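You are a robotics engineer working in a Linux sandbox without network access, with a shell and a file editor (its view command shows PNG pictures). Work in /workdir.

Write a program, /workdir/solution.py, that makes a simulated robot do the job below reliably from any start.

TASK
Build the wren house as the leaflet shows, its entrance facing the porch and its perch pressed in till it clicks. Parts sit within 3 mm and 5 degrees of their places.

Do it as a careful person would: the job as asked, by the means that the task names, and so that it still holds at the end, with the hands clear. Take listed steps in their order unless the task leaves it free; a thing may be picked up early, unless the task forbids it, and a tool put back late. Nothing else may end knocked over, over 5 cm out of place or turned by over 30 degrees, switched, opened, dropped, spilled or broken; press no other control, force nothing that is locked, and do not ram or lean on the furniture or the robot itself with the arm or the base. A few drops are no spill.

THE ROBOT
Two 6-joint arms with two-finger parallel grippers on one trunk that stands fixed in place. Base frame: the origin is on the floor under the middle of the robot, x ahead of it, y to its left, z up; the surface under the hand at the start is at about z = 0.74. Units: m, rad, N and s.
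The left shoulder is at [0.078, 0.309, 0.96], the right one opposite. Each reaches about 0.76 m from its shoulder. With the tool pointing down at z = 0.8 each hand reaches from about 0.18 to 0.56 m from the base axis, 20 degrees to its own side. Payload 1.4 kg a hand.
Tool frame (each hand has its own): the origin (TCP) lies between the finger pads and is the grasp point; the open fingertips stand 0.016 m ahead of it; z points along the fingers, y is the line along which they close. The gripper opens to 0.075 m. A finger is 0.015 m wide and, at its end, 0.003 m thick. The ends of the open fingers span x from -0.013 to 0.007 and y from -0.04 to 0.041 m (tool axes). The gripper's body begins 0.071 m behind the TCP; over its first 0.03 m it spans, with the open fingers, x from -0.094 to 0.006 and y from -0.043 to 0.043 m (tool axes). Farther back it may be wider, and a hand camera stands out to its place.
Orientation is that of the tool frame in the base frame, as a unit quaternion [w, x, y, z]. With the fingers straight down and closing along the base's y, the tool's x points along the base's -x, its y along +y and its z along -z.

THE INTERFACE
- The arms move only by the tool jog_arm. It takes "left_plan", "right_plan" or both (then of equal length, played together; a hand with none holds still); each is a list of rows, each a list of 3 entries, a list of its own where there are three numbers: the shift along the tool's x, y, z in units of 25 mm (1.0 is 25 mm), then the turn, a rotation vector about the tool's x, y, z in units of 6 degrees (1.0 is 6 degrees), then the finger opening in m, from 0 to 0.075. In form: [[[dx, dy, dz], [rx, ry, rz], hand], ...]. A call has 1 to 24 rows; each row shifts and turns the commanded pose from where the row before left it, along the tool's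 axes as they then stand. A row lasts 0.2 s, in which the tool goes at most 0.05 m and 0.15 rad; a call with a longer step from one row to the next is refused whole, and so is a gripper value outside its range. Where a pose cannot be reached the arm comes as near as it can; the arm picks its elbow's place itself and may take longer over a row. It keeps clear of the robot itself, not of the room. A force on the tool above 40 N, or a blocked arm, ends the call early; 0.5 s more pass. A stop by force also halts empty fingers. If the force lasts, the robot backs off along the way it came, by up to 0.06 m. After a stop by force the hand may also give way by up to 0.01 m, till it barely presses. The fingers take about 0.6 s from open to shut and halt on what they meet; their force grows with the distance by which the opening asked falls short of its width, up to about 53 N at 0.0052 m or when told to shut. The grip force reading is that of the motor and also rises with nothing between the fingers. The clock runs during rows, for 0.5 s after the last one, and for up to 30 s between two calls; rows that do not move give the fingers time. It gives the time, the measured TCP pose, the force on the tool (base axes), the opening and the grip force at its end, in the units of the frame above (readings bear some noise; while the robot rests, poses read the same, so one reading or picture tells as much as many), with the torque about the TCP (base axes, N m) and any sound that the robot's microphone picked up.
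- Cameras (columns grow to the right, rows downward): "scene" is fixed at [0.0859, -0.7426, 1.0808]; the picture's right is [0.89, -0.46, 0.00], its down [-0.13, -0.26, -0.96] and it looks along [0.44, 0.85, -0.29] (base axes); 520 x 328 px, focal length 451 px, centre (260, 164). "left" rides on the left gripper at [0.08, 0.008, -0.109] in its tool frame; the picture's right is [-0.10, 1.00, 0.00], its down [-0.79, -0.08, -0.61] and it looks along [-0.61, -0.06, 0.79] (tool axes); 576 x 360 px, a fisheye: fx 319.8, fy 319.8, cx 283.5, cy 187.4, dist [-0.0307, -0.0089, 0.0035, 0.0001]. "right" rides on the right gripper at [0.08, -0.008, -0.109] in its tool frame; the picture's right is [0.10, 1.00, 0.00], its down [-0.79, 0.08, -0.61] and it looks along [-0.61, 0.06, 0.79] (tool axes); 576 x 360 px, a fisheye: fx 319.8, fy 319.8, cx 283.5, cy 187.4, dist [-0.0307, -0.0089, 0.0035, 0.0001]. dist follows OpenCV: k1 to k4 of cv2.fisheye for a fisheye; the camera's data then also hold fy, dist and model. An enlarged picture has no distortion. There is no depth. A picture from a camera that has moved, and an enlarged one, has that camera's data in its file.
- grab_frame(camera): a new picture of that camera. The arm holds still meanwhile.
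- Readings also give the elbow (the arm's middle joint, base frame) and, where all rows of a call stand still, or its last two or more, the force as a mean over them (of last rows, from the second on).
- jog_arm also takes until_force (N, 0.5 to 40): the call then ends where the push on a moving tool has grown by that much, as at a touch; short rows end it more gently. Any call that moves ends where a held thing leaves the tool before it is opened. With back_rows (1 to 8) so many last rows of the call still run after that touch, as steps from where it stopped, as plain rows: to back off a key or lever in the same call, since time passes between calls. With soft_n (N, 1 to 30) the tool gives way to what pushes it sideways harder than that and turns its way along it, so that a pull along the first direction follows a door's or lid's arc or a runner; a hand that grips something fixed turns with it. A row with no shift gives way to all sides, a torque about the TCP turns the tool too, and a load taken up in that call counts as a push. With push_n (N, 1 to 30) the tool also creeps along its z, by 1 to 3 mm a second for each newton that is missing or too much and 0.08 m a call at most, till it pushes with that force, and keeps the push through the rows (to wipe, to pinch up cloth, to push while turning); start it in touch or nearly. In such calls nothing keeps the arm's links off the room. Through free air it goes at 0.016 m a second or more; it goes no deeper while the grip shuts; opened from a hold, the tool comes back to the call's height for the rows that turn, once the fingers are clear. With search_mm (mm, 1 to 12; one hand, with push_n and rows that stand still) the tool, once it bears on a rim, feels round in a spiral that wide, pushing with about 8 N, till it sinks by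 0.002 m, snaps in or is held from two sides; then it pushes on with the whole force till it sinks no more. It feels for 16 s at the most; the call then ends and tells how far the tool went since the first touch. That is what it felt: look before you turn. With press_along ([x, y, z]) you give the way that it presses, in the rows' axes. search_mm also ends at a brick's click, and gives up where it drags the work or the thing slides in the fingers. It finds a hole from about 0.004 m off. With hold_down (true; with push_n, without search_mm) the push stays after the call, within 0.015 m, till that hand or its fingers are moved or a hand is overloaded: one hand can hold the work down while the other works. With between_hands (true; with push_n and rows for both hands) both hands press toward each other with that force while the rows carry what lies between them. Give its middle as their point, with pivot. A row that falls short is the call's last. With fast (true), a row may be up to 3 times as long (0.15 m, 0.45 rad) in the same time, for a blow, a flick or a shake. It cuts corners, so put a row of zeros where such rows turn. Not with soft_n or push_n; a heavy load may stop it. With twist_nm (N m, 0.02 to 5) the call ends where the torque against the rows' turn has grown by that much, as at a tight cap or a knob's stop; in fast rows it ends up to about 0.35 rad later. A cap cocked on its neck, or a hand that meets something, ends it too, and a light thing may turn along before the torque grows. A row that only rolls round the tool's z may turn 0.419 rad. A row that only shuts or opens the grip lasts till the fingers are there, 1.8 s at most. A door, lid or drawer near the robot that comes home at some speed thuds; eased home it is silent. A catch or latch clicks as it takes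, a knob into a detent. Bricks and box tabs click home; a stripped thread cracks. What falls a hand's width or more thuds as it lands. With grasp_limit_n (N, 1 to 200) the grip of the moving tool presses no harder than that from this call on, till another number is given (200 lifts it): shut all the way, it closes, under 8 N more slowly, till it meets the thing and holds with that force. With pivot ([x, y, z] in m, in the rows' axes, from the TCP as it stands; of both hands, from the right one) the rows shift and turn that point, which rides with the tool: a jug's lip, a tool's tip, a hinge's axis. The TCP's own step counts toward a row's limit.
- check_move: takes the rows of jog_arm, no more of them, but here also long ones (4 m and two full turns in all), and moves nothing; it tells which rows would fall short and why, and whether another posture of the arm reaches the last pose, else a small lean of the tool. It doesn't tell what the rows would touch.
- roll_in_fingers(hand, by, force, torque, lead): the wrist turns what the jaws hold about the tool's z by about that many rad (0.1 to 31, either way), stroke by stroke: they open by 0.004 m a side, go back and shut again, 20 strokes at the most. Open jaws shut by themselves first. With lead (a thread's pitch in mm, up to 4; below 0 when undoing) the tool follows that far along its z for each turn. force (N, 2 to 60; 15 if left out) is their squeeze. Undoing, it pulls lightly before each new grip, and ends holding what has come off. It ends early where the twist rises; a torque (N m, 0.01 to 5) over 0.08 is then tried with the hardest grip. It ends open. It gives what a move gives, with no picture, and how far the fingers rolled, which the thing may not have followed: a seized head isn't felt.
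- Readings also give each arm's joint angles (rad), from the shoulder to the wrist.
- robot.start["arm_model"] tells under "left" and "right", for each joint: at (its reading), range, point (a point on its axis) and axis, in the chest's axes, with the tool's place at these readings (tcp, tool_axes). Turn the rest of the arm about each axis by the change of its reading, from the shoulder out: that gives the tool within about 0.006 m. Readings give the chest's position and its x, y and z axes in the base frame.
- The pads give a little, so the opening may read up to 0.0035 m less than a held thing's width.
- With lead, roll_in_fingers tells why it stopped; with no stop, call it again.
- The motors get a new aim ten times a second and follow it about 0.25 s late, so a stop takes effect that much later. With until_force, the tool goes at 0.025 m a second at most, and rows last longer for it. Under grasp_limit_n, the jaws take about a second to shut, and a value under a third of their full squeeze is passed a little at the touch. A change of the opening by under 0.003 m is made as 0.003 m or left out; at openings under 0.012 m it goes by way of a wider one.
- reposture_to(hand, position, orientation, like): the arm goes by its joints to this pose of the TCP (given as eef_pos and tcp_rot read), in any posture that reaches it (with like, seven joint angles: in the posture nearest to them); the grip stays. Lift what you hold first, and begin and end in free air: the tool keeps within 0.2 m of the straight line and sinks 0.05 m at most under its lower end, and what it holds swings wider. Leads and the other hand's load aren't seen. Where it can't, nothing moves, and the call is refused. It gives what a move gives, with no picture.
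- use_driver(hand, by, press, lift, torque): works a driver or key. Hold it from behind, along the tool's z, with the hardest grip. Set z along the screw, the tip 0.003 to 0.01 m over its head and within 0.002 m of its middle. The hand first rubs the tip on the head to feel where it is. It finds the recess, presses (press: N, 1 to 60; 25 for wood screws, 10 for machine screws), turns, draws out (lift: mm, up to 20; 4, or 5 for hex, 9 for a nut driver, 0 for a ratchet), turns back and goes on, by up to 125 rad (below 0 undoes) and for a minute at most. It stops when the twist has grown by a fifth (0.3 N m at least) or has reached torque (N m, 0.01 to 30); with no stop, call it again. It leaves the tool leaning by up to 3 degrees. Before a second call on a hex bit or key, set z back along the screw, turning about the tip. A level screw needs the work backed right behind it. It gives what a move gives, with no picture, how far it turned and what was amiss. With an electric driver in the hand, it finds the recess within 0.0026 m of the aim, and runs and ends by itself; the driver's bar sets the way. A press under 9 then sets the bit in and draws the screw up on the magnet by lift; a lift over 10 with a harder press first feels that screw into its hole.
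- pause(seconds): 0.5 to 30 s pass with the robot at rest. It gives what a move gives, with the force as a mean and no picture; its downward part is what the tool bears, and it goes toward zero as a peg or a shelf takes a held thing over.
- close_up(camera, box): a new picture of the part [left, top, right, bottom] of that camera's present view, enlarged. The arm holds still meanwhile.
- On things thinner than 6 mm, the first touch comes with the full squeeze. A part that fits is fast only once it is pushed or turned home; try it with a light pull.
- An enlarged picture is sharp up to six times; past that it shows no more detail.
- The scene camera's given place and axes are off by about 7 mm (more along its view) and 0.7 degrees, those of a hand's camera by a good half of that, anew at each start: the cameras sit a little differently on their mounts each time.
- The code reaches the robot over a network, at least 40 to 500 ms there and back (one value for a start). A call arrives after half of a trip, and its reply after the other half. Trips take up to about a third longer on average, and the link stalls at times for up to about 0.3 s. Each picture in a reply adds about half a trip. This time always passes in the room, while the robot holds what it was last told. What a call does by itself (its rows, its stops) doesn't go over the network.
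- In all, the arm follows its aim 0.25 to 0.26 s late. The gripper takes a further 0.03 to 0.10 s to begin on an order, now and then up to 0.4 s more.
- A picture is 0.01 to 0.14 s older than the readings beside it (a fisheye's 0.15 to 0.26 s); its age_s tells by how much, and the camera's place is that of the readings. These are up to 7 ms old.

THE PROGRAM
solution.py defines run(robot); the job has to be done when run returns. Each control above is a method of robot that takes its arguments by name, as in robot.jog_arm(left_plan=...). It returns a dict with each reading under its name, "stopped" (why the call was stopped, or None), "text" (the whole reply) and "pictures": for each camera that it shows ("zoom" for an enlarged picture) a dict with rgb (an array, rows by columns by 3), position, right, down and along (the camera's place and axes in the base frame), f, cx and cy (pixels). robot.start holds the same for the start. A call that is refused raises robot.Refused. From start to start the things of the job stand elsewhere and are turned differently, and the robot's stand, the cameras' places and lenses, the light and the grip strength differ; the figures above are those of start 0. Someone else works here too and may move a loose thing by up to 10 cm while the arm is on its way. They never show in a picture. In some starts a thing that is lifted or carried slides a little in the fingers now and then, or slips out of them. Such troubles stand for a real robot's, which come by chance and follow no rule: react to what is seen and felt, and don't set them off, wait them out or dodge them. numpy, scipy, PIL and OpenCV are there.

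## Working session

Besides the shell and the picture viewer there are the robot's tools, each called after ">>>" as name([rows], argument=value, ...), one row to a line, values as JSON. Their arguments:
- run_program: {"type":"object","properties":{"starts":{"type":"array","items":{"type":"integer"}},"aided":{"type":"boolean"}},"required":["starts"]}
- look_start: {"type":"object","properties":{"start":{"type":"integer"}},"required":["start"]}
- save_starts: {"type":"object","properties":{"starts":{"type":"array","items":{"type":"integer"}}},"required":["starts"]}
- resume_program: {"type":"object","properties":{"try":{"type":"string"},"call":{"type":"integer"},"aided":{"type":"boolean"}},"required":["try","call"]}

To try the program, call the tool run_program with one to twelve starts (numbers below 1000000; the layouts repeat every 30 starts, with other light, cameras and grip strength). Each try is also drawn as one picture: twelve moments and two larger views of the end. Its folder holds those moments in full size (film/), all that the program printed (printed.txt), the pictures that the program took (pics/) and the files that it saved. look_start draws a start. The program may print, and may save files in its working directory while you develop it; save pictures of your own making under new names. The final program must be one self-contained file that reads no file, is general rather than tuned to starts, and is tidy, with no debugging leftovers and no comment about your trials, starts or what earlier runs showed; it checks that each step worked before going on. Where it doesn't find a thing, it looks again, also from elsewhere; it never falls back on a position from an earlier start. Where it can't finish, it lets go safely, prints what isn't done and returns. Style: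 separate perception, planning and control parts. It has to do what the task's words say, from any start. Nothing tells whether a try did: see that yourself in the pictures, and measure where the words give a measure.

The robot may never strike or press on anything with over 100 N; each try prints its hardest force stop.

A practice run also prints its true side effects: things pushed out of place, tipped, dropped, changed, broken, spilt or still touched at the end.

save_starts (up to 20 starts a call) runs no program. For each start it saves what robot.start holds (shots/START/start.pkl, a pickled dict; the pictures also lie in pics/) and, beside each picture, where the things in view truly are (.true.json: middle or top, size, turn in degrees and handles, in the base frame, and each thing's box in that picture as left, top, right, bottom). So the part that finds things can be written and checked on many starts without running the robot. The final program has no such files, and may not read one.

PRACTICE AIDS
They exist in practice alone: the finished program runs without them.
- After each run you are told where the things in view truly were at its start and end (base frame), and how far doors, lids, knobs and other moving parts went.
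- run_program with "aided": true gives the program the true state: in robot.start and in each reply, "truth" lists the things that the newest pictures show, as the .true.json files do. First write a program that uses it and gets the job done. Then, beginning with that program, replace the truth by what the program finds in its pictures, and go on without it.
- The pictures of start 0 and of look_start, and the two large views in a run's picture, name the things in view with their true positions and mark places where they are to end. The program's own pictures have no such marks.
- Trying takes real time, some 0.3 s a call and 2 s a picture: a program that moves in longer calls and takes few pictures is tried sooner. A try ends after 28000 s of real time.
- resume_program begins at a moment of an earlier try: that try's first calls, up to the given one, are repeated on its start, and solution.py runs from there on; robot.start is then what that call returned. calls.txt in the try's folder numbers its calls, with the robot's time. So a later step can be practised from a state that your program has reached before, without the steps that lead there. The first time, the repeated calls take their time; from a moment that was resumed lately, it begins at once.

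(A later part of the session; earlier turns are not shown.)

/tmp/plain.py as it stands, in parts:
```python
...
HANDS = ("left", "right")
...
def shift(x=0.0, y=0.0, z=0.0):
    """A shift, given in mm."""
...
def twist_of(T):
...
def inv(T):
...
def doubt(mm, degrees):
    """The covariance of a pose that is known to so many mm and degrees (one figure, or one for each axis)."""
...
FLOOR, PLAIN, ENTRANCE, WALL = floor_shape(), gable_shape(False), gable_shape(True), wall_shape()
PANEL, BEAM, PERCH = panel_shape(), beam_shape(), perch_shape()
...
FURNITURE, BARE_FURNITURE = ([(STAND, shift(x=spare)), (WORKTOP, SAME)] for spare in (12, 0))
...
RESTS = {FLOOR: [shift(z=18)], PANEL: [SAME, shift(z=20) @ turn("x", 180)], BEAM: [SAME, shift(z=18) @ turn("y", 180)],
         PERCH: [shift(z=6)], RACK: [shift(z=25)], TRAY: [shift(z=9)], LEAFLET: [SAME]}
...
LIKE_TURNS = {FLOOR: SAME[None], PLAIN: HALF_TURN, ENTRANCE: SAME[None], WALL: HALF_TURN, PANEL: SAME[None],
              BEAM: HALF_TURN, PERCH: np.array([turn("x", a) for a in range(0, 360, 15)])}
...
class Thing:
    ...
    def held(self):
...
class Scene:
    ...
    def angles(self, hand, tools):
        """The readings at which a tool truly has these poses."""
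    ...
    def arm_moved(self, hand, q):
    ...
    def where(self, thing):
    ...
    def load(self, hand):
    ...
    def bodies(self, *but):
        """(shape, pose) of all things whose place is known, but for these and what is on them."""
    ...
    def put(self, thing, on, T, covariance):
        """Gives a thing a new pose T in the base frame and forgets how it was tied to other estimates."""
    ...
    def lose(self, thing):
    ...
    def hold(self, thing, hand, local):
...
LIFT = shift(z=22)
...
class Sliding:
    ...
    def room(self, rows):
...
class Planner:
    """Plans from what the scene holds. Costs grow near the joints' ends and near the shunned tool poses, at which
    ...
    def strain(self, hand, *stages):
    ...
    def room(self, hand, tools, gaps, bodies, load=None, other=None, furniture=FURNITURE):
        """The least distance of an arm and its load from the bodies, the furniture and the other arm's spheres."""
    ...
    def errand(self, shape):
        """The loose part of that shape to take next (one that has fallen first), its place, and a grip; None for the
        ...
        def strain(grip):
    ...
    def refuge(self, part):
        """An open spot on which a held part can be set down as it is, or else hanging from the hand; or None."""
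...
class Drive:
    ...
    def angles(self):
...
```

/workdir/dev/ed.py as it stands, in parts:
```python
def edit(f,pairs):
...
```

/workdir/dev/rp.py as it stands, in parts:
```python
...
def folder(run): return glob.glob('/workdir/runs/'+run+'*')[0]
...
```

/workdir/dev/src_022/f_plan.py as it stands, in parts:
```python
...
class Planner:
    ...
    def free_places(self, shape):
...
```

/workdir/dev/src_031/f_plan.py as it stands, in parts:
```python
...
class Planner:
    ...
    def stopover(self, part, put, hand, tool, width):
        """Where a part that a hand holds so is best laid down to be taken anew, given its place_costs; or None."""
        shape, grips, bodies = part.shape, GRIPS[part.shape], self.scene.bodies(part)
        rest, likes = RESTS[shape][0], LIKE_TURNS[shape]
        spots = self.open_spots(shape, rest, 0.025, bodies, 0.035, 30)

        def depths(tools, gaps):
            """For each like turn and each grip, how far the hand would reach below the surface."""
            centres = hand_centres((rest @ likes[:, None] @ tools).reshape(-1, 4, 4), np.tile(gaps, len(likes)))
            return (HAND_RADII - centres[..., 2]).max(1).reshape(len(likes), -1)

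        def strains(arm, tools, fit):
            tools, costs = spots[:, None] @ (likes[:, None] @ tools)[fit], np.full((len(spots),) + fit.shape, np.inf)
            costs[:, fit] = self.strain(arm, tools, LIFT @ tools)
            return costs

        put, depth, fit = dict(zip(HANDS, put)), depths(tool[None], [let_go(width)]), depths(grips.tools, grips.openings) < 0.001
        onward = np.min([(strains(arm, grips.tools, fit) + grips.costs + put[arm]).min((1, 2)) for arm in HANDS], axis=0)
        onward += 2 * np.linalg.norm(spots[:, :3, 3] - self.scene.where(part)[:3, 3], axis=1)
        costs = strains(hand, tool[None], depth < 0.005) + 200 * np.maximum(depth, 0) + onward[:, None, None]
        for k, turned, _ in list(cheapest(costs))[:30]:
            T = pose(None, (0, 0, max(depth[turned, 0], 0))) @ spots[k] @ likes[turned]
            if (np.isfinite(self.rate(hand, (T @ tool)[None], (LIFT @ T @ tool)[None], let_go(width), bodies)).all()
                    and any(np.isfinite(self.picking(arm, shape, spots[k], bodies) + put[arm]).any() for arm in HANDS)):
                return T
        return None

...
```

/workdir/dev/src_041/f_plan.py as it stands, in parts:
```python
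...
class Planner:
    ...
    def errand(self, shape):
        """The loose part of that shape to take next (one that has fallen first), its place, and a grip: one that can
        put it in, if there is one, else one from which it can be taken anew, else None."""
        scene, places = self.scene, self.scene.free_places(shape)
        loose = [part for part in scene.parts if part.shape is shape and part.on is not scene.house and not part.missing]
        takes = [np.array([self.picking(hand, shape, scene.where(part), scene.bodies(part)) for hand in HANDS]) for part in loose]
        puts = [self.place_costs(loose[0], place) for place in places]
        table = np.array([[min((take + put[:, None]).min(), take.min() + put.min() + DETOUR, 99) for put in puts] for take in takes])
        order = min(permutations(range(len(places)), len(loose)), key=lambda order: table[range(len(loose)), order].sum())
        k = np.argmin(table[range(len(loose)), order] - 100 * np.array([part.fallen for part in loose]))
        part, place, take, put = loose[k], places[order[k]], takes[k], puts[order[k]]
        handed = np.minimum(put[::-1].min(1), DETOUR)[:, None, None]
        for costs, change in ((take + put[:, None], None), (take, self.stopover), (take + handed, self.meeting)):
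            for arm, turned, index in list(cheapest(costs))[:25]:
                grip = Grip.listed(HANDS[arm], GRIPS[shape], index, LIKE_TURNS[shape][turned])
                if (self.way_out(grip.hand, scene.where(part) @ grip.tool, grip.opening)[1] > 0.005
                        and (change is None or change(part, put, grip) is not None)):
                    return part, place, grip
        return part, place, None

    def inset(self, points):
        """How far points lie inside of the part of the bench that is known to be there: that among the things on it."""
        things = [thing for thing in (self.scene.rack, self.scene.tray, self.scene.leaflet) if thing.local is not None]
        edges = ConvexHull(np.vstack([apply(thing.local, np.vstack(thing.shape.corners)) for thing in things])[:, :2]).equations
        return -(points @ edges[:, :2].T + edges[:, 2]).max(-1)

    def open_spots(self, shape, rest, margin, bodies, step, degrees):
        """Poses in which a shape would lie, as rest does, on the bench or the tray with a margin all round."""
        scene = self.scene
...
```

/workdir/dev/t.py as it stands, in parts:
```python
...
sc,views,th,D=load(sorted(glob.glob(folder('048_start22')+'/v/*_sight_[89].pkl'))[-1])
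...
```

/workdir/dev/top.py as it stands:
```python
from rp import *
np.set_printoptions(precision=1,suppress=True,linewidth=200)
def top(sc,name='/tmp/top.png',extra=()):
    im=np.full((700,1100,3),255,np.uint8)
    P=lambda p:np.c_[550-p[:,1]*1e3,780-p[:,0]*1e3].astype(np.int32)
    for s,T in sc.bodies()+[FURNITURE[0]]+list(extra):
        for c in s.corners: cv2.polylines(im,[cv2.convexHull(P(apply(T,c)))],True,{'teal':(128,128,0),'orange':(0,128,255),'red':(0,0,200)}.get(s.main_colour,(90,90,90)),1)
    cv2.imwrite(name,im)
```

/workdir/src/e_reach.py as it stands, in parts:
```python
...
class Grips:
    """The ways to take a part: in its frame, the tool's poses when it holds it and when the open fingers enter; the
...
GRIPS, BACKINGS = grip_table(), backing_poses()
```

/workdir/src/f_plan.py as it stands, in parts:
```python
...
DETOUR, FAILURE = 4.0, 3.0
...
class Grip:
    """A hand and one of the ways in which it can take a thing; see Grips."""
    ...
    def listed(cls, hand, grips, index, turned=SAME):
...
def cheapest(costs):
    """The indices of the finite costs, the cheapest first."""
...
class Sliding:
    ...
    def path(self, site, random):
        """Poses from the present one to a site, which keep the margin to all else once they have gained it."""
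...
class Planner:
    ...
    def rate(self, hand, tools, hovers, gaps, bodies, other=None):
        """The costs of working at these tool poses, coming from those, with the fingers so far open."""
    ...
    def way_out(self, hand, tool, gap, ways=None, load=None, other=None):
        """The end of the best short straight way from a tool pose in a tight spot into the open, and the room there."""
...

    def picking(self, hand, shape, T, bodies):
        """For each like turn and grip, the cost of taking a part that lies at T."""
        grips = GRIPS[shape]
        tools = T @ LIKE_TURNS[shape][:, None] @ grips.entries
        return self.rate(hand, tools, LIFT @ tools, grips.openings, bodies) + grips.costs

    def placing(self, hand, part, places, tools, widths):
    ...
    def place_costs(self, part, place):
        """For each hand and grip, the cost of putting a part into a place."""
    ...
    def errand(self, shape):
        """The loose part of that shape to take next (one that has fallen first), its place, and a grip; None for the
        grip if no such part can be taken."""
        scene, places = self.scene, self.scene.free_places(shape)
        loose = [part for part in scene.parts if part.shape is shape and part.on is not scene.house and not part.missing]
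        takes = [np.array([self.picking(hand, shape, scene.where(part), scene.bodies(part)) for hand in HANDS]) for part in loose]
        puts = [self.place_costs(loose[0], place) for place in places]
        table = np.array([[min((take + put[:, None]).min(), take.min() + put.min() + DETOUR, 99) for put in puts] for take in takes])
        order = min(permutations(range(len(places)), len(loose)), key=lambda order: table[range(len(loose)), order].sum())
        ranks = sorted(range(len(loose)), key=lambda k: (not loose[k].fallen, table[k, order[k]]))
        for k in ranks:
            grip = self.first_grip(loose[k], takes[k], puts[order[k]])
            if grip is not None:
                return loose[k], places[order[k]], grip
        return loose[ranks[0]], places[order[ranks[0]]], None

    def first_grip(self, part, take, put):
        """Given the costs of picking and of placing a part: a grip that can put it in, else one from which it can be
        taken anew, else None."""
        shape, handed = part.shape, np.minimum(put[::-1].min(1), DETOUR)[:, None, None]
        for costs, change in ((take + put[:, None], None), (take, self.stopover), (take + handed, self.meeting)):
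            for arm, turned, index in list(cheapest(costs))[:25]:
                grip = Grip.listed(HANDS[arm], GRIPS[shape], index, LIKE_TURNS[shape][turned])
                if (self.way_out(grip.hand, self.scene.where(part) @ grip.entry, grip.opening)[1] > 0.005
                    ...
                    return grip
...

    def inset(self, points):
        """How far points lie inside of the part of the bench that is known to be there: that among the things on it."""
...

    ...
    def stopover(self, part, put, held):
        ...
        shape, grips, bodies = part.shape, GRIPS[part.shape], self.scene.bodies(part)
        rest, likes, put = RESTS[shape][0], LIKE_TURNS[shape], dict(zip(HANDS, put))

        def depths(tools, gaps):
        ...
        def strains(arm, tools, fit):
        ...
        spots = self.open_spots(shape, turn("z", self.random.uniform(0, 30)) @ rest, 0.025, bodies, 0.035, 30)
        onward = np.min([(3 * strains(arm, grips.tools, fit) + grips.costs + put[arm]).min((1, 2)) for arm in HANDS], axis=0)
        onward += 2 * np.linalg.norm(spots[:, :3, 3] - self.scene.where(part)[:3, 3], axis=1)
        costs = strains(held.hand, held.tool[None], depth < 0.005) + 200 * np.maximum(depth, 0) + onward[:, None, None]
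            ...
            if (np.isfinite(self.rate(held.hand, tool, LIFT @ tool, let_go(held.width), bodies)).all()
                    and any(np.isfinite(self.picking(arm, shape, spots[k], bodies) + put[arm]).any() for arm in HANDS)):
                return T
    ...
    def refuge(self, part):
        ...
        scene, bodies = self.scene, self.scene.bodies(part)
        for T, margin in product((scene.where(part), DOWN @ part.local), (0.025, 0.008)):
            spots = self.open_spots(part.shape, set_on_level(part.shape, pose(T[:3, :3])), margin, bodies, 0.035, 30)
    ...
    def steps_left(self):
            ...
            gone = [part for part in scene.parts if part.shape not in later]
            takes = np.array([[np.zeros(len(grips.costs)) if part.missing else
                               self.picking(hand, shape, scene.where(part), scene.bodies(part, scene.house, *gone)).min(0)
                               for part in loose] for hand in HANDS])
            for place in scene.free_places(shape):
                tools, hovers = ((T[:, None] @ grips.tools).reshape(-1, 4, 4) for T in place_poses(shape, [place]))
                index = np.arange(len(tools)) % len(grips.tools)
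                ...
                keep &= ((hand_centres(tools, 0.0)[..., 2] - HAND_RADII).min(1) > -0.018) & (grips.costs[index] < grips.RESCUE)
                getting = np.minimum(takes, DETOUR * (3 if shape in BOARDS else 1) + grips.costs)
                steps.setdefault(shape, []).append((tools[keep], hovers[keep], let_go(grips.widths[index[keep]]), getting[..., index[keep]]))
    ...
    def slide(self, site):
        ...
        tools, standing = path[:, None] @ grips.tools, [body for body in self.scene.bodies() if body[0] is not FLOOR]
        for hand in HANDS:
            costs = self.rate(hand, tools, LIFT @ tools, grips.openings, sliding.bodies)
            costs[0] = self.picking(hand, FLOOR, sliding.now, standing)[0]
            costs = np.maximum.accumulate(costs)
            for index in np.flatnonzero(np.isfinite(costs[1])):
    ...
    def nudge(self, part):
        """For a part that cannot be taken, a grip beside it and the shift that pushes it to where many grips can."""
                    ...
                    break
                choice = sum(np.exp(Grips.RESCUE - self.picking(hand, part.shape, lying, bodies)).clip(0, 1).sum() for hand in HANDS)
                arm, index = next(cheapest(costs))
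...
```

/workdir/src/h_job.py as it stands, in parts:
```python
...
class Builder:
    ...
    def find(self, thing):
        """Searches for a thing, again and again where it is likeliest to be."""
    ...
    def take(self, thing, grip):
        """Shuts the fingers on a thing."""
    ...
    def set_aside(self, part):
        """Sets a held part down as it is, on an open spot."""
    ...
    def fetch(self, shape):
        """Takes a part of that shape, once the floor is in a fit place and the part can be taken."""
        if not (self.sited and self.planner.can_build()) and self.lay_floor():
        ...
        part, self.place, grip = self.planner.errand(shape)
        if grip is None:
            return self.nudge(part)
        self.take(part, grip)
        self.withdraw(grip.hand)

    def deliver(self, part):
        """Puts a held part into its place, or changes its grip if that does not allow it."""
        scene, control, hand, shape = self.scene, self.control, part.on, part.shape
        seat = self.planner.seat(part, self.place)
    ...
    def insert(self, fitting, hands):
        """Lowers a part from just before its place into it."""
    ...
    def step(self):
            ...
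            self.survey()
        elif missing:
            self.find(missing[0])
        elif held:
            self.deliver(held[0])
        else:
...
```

View /tmp/top.png

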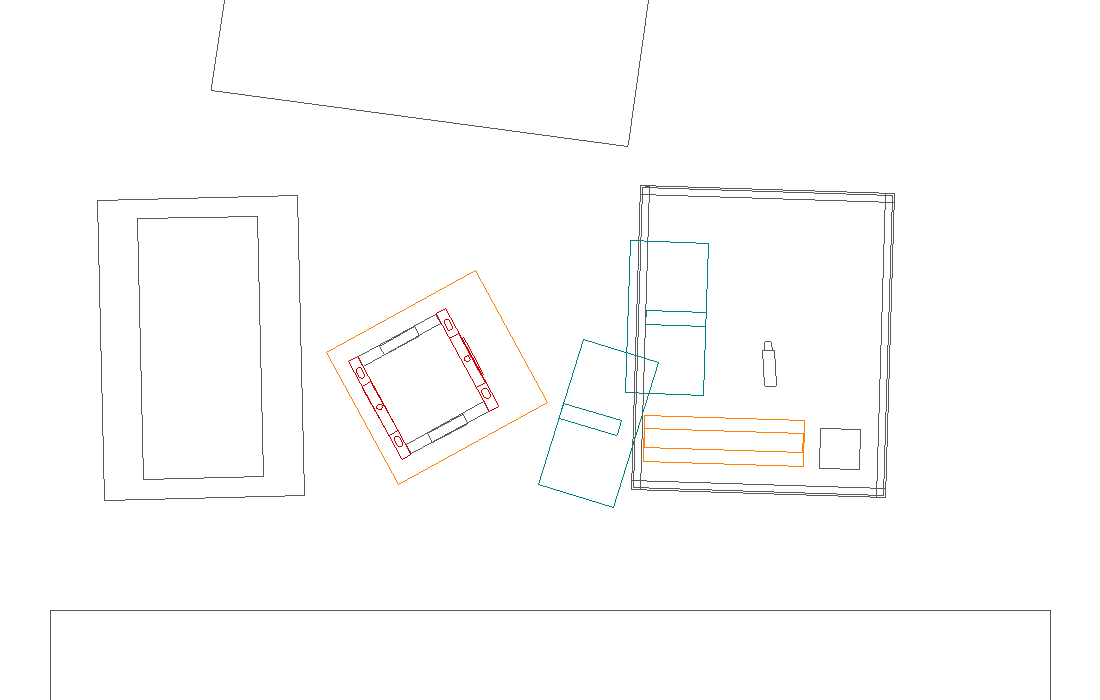

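View /tmp/m.png

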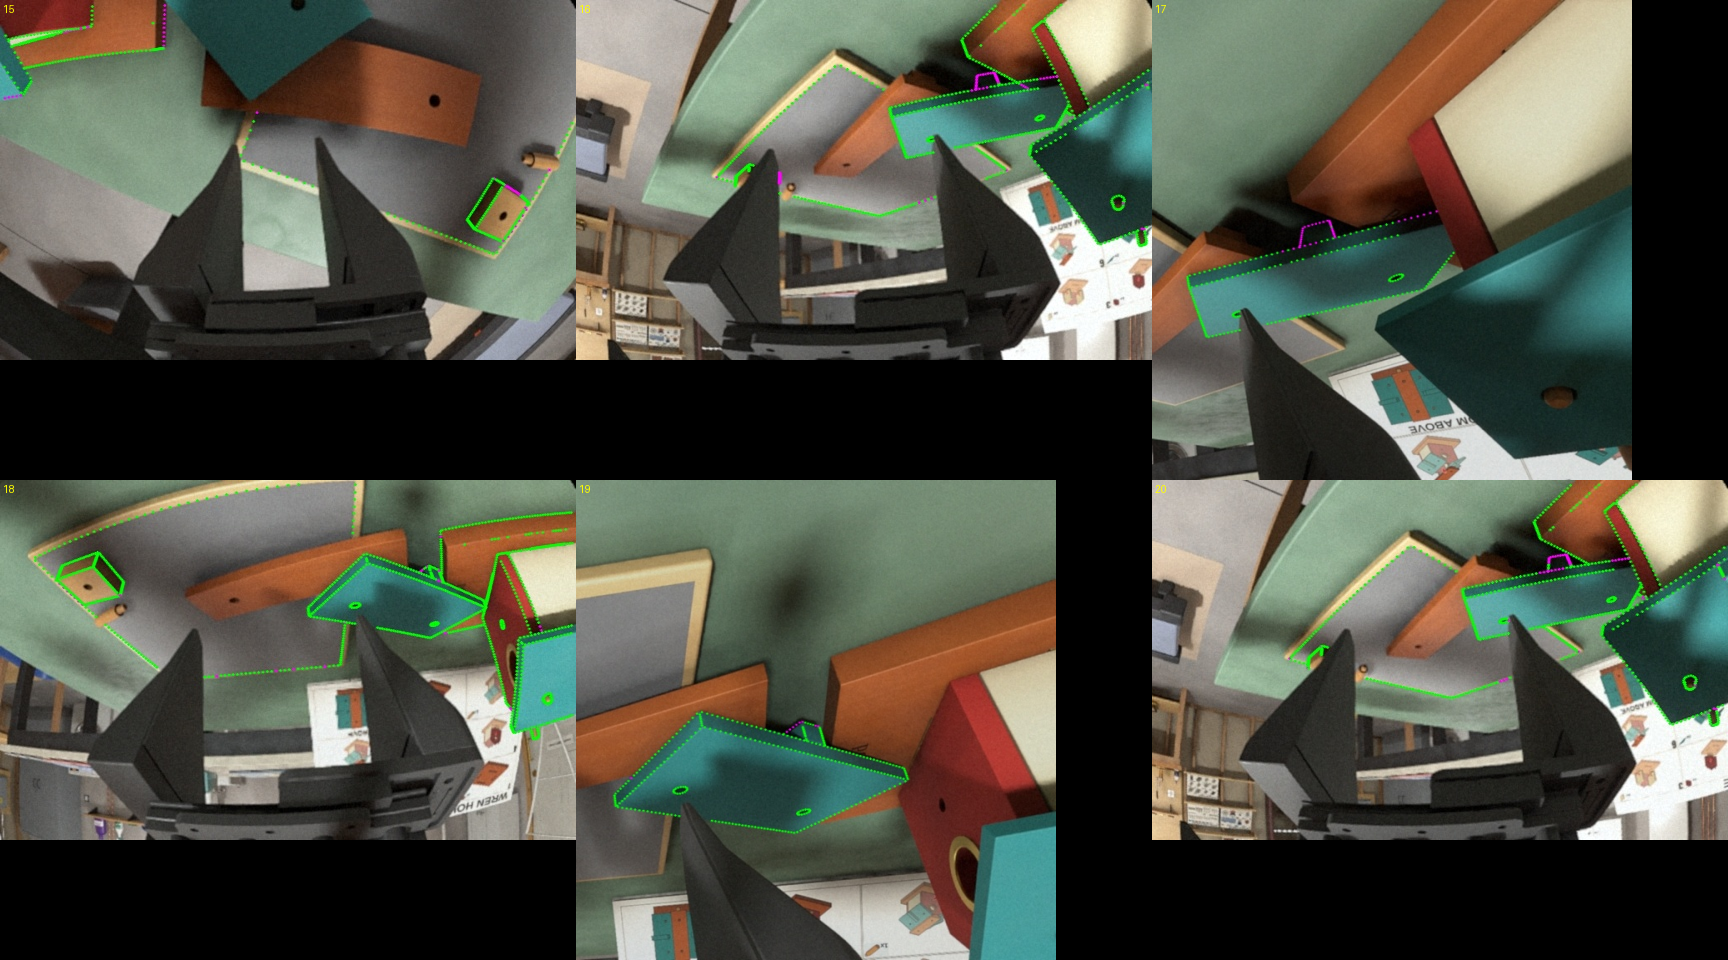

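```bash
cd /workdir/dev; for s in 42:22 43:19 44:15 45:16 46:20 47:21 48:22; do cp ../runs/041_start${s#*:}/start.pkl ../runs/0${s%:*}_start${s#*:}/start.pkl; done; ls ../runs/048_start22/pics | head -5;  cat >> t.py <<'EOF'
g=GRIPS[PANEL]; T=sc.where(th)@g.entries; S=np.abs(g.tools-g.entries).max((1,2))>0
for h in HANDS:
    st=np.isfinite(p.strain(h,T,LIFT@T)); print(h,st[S].sum())
    for b in sc.bodies(th)+BARE_FURNITURE:
        r=p.room(h,shift(z=1.5)@T[S&st],0.044,[b],furniture=[]); print('  ',b[0].name,(r<0).sum(),end='')
    r=p.room(h,shift(z=1.5)@T[S&st],0.044,sc.bodies(th),furniture=BARE_FURNITURE); print('\n',np.sort(r)[::-1][:12]*1e3)
EOF
python t.py
```

```text
253_zoom.json
253_zoom.png
254_right.json
254_right.png
258_right.json
[[   0.9   -0.5   -0.1  476. ]
 [  -0.5   -0.9   -0.    43.1]
 [  -0.1    0.1   -1.   772.3]
 [   0.     0.     0.  1000. ]]
0 [0 0] [0.1]
20 [0 0] []
40 [0 0] []
60 [0 0] []
80 [0 0] []
100 [0 4] []
120 [0 0] []
140 [0 0] []
160 [0 0] []
180 [0 0] []
200 [1 0] []
220 [0 0] []
240 [0 0] []
260 [0 0] []
280 [0 0] []
300 [0 0] []
320 [0 0] []
340 [0 0] []
[np.int64(0), np.int64(0)]
[np.int64(7), np.int64(42)]
[np.int64(36), np.int64(4)]
left 67
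   floor 36   rack 0   tray 0   leaflet 0   wall 51   wall 19   entrance gable 52   plain gable 27   roof panel 55   ridge beam 31   perch 0   perch block 0   tray's border 0   stand 0   bench 0
 [ -4.1  -4.6  -4.8  -4.8  -5.   -5.1  -5.1  -5.2  -7.8  -8.4 -11.1 -11.1]
right 56
   floor 4   rack 0   tray 0   leaflet 0   wall 11   wall 0   entrance gable 12   plain gable 8   roof panel 14   ridge beam 52   perch 0   perch block 0   tray's border 0   stand 0   bench 0
 [-1.4 -2.4 -2.6 -3.2 -3.5 -3.6 -3.6 -3.8 -4.3 -4.5 -4.6 -4.6]
```

View /tmp/top.png

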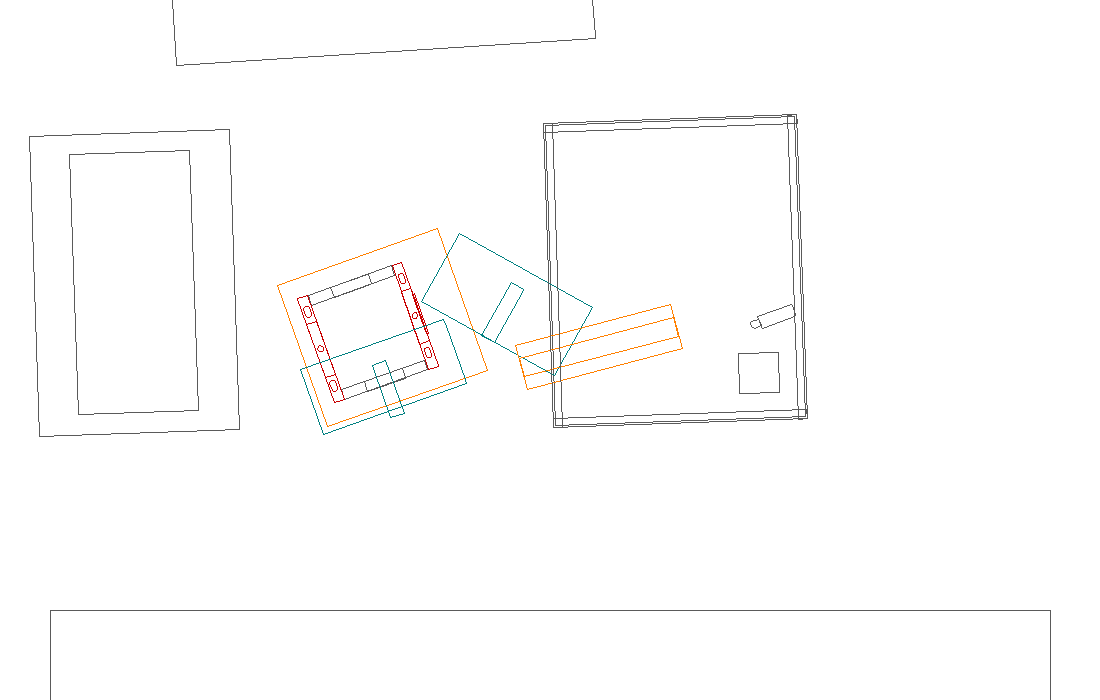

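```bash
cd /workdir/dev; cat > /tmp/e1.py <<'EOF'
import sys; sys.path.insert(0,'/workdir/dev')
from ed import edit
edit('f_plan.py',[
('''    def picking(self, hand, shape, T, bodies):
        """For each like turn and grip, the cost of taking a part that lies at T."""
        grips = GRIPS[shape]
        tools = T @ LIKE_TURNS[shape][:, None] @ grips.entries
        return self.rate(hand, tools, LIFT @ tools, grips.openings, bodies) + grips.costs
''','''    def picking(self, shape, T, bodies):
        """For each hand, like turn and grip, the cost of taking a part that lies at T."""
        grips = GRIPS[shape]
        tools = T @ LIKE_TURNS[shape][:, None] @ grips.entries
        return np.array([self.rate(hand, tools, LIFT @ tools, grips.openings, bodies) for hand in HANDS]) + grips.costs

    def take_costs(self, part, *gone):
        """The costs of picking a part where it lies, once these other things are out of the way."""
        return self.picking(part.shape, self.scene.where(part), self.scene.bodies(part, *gone))

    def grips_on(self, part, costs):
        """Of the cheapest grips on a part by these costs, those to which there is a straight way in."""
        for arm, turned, index in list(cheapest(costs))[:25]:
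            grip = Grip.listed(HANDS[arm], GRIPS[part.shape], index, LIKE_TURNS[part.shape][turned])
            if self.way_out(grip.hand, self.scene.where(part) @ grip.entry, grip.opening)[1] > 0.005:
                yield grip
'''),
("""        takes = [np.array([self.picking(hand, shape, scene.where(part), scene.bodies(part)) for hand in HANDS]) for part in loose]
        puts = [self.place_costs(loose[0], place) for place in places]
""","""        takes, puts = [self.take_costs(part) for part in loose], [self.place_costs(loose[0], place) for place in places]
"""),
(('''        shape, handed = part.shape, np.minimum(put[::-1]''','''    def inset(self'''),
'''        handed = np.minimum(put[::-1].min(1), DETOUR)[:, None, None]
        for costs, change in ((take + put[:, None], None), (take, self.stopover), (take + handed, self.meeting)):
            for grip in self.grips_on(part, costs):
                if change is None or change(part, put, grip) is not None:
                    return grip
        return None

    def obstacle(self, part):
        """Another loose part without which this one could be taken, and a grip on it; or None."""
        for other in self.scene.parts:
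            if other is not part and other.on is None and not other.missing:
                if np.isfinite(self.take_costs(part, other)).sum() > np.isfinite(self.take_costs(part)).sum() + 2:
                    for grip in self.grips_on(other, self.take_costs(other)):
                        return other, grip
        return None

'''),
("""                    and any(np.isfinite(self.picking(arm, shape, spots[k], bodies) + put[arm]).any() for arm in HANDS)):""",
"""                    and np.isfinite(self.picking(shape, spots[k], bodies) + put[:, None]).any()):"""),
("""        rest, likes, put = RESTS[shape][0], LIKE_TURNS[shape], dict(zip(HANDS, put))
""","""        rest, likes = RESTS[shape][0], LIKE_TURNS[shape]
"""),
("""        onward = np.min([(3 * strains(arm, grips.tools, fit) + grips.costs + put[arm]).min((1, 2)) for arm in HANDS], axis=0)
""","""        onward = (3 * np.stack([strains(arm, grips.tools, fit) for arm in HANDS], 1) + grips.costs + put[:, None]).min((1, 2, 3))
"""),
("DOWN @ part.local), (0.025, 0.008)):","DOWN @ part.local), (0.055, 0.025, 0.008)):"),
("""            takes = np.array([[np.zeros(len(grips.costs)) if part.missing else
                               self.picking(hand, shape, scene.where(part), scene.bodies(part, scene.house, *gone)).min(0)
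                               for part in loose] for hand in HANDS])
            for place in scene.free_places(shape):
""","""            takes = [np.zeros((2, len(grips.costs))) if part.missing else self.take_costs(part, scene.house, *gone).min(1)
                     for part in loose]
            for place in scene.free_places(shape):
"""),
("getting = np.minimum(takes, DETOUR","getting = np.minimum(np.stack(takes, 1), DETOUR"),
("""        for hand in HANDS:
            costs = self.rate(hand, tools, LIFT @ tools, grips.openings, sliding.bodies)
            costs[0] = self.picking(hand, FLOOR, sliding.now, standing)[0]
""","""        for hand, first in zip(HANDS, self.picking(FLOOR, sliding.now, standing)):
            costs = self.rate(hand, tools, LIFT @ tools, grips.openings, sliding.bodies)
            costs[0] = first[0]
"""),
("choice = sum(np.exp(Grips.RESCUE - self.picking(hand, part.shape, lying, bodies)).clip(0, 1).sum() for hand in HANDS)",
 "choice = np.exp(Grips.RESCUE - self.picking(part.shape, lying, bodies)).clip(0, 1).sum()"),
])
edit('h_job.py',[
('''        """Takes a part of that shape, once the floor is in a fit place and the part can be taken."""''',
'''        """Takes a part of that shape, once the floor is in a fit place; or else a part that is in its way."""'''),
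("""        if grip is None:
            return self.nudge(part)
        self.take(part, grip)
""","""        if grip is None:
            obstacle = self.planner.obstacle(part)
            if obstacle is None:
                return self.nudge(part)
            self.scene.lose(part)
            part, grip = obstacle
        self.take(part, grip)
"""),
("""        elif missing:
            self.find(missing[0])
        elif held:
""","""        elif held and held[0].shape is not shape:
            self.set_aside(held[0])
        elif missing:
            self.find(missing[0])
        elif held:
"""),
])
EOF
python /tmp/e1.py; grep -n "picking(" ../src/*.py mock2.py | cut -c1-160; cat mock2.py
```

```text
../src/f_plan.py:332:    def picking(self, shape, T, bodies):
../src/f_plan.py:340:        return self.picking(part.shape, self.scene.where(part), self.scene.bodies(part, *gone))
../src/f_plan.py:445:                    and np.isfinite(self.picking(shape, spots[k], bodies) + put[:, None]).any()):
../src/f_plan.py:568:        for hand, first in zip(HANDS, self.picking(FLOOR, sliding.now, standing)):
../src/f_plan.py:622:                choice = np.exp(Grips.RESCUE - self.picking(part.shape, lying, bodies)).clip(0, 1).sum()
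import sys
args=sys.argv[1:]; sys.argv=sys.argv[:1]
exec(open('mock.py').read())
def trace(name):
    f=getattr(Builder,name)
    def g(self,*a,**k):
        d=[]
        for x in a:
            if isinstance(x,Thing): d.append(x.shape.name+str((self.scene.where(x)[:3,3]*1e3).round()))
            if isinstance(x,Grip): d.append(x.hand+str(np.r_[twist_of(x.tool)[:3]*1e3,np.degrees(twist_of(x.tool)[3:])].round()))
        print('   ',name,*d); return f(self,*a,**k)
    setattr(Builder,name,g)
for n in ('take','lay_down','deliver','release'): trace(n)
for LAY in [int(a) for a in args]:
    m=Mock(LAY); t0=time.time(); b=Builder(m); b.build(); print(LAY,'left',[s.name for s in b.left_to_do()],'sim %.0f calls %d pics %d cpu %.0f'%(m.t,m.calls,m.pics,time.time()-t0),flush=True)
```

```bash
cd /workdir/dev; cat > t.py <<'EOF'
from top import *
import time
sc,views,th,D=load(sorted(glob.glob(folder('048_start22')+'/v/*_sight_[89].pkl'))[-1])
p=Planner(sc); t=time.time(); print(p.errand(PANEL)[2]); o,g=p.obstacle(th); print(o.shape.name,g.hand,twist_of(g.tool)*1e3,time.time()-t)
sc.arm_moved(g.hand,sc.angles(g.hand,LIFT@sc.where(o)@g.tool)); sc.gap[g.hand]=g.width; sc.hold(o,g.hand,inv(g.tool)); T=p.refuge(o); print(T[:3,3]*1e3,time.time()-t)
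sc.put(o,None,T,doubt(1,1)); top(sc); print(p.errand(PANEL)[2].hand)
EOF
python t.py; (time python mock2.py 2 6 13) 2>&1 | grep -v "^    "
```

```text
None
ridge beam right [   -0.    -27.3    25.9 -2111.   2111.    221.9] 0.19675493240356445
[ 480. -100.  749.] 0.7677030563354492
right
2 left [] sim 419 calls 227 pics 90 cpu 42
6 left [] sim 434 calls 237 pics 98 cpu 23
13 left [] sim 428 calls 227 pics 93 cpu 33

real	1m38.276s
user	1m46.075s
sys	0m2.435s
```

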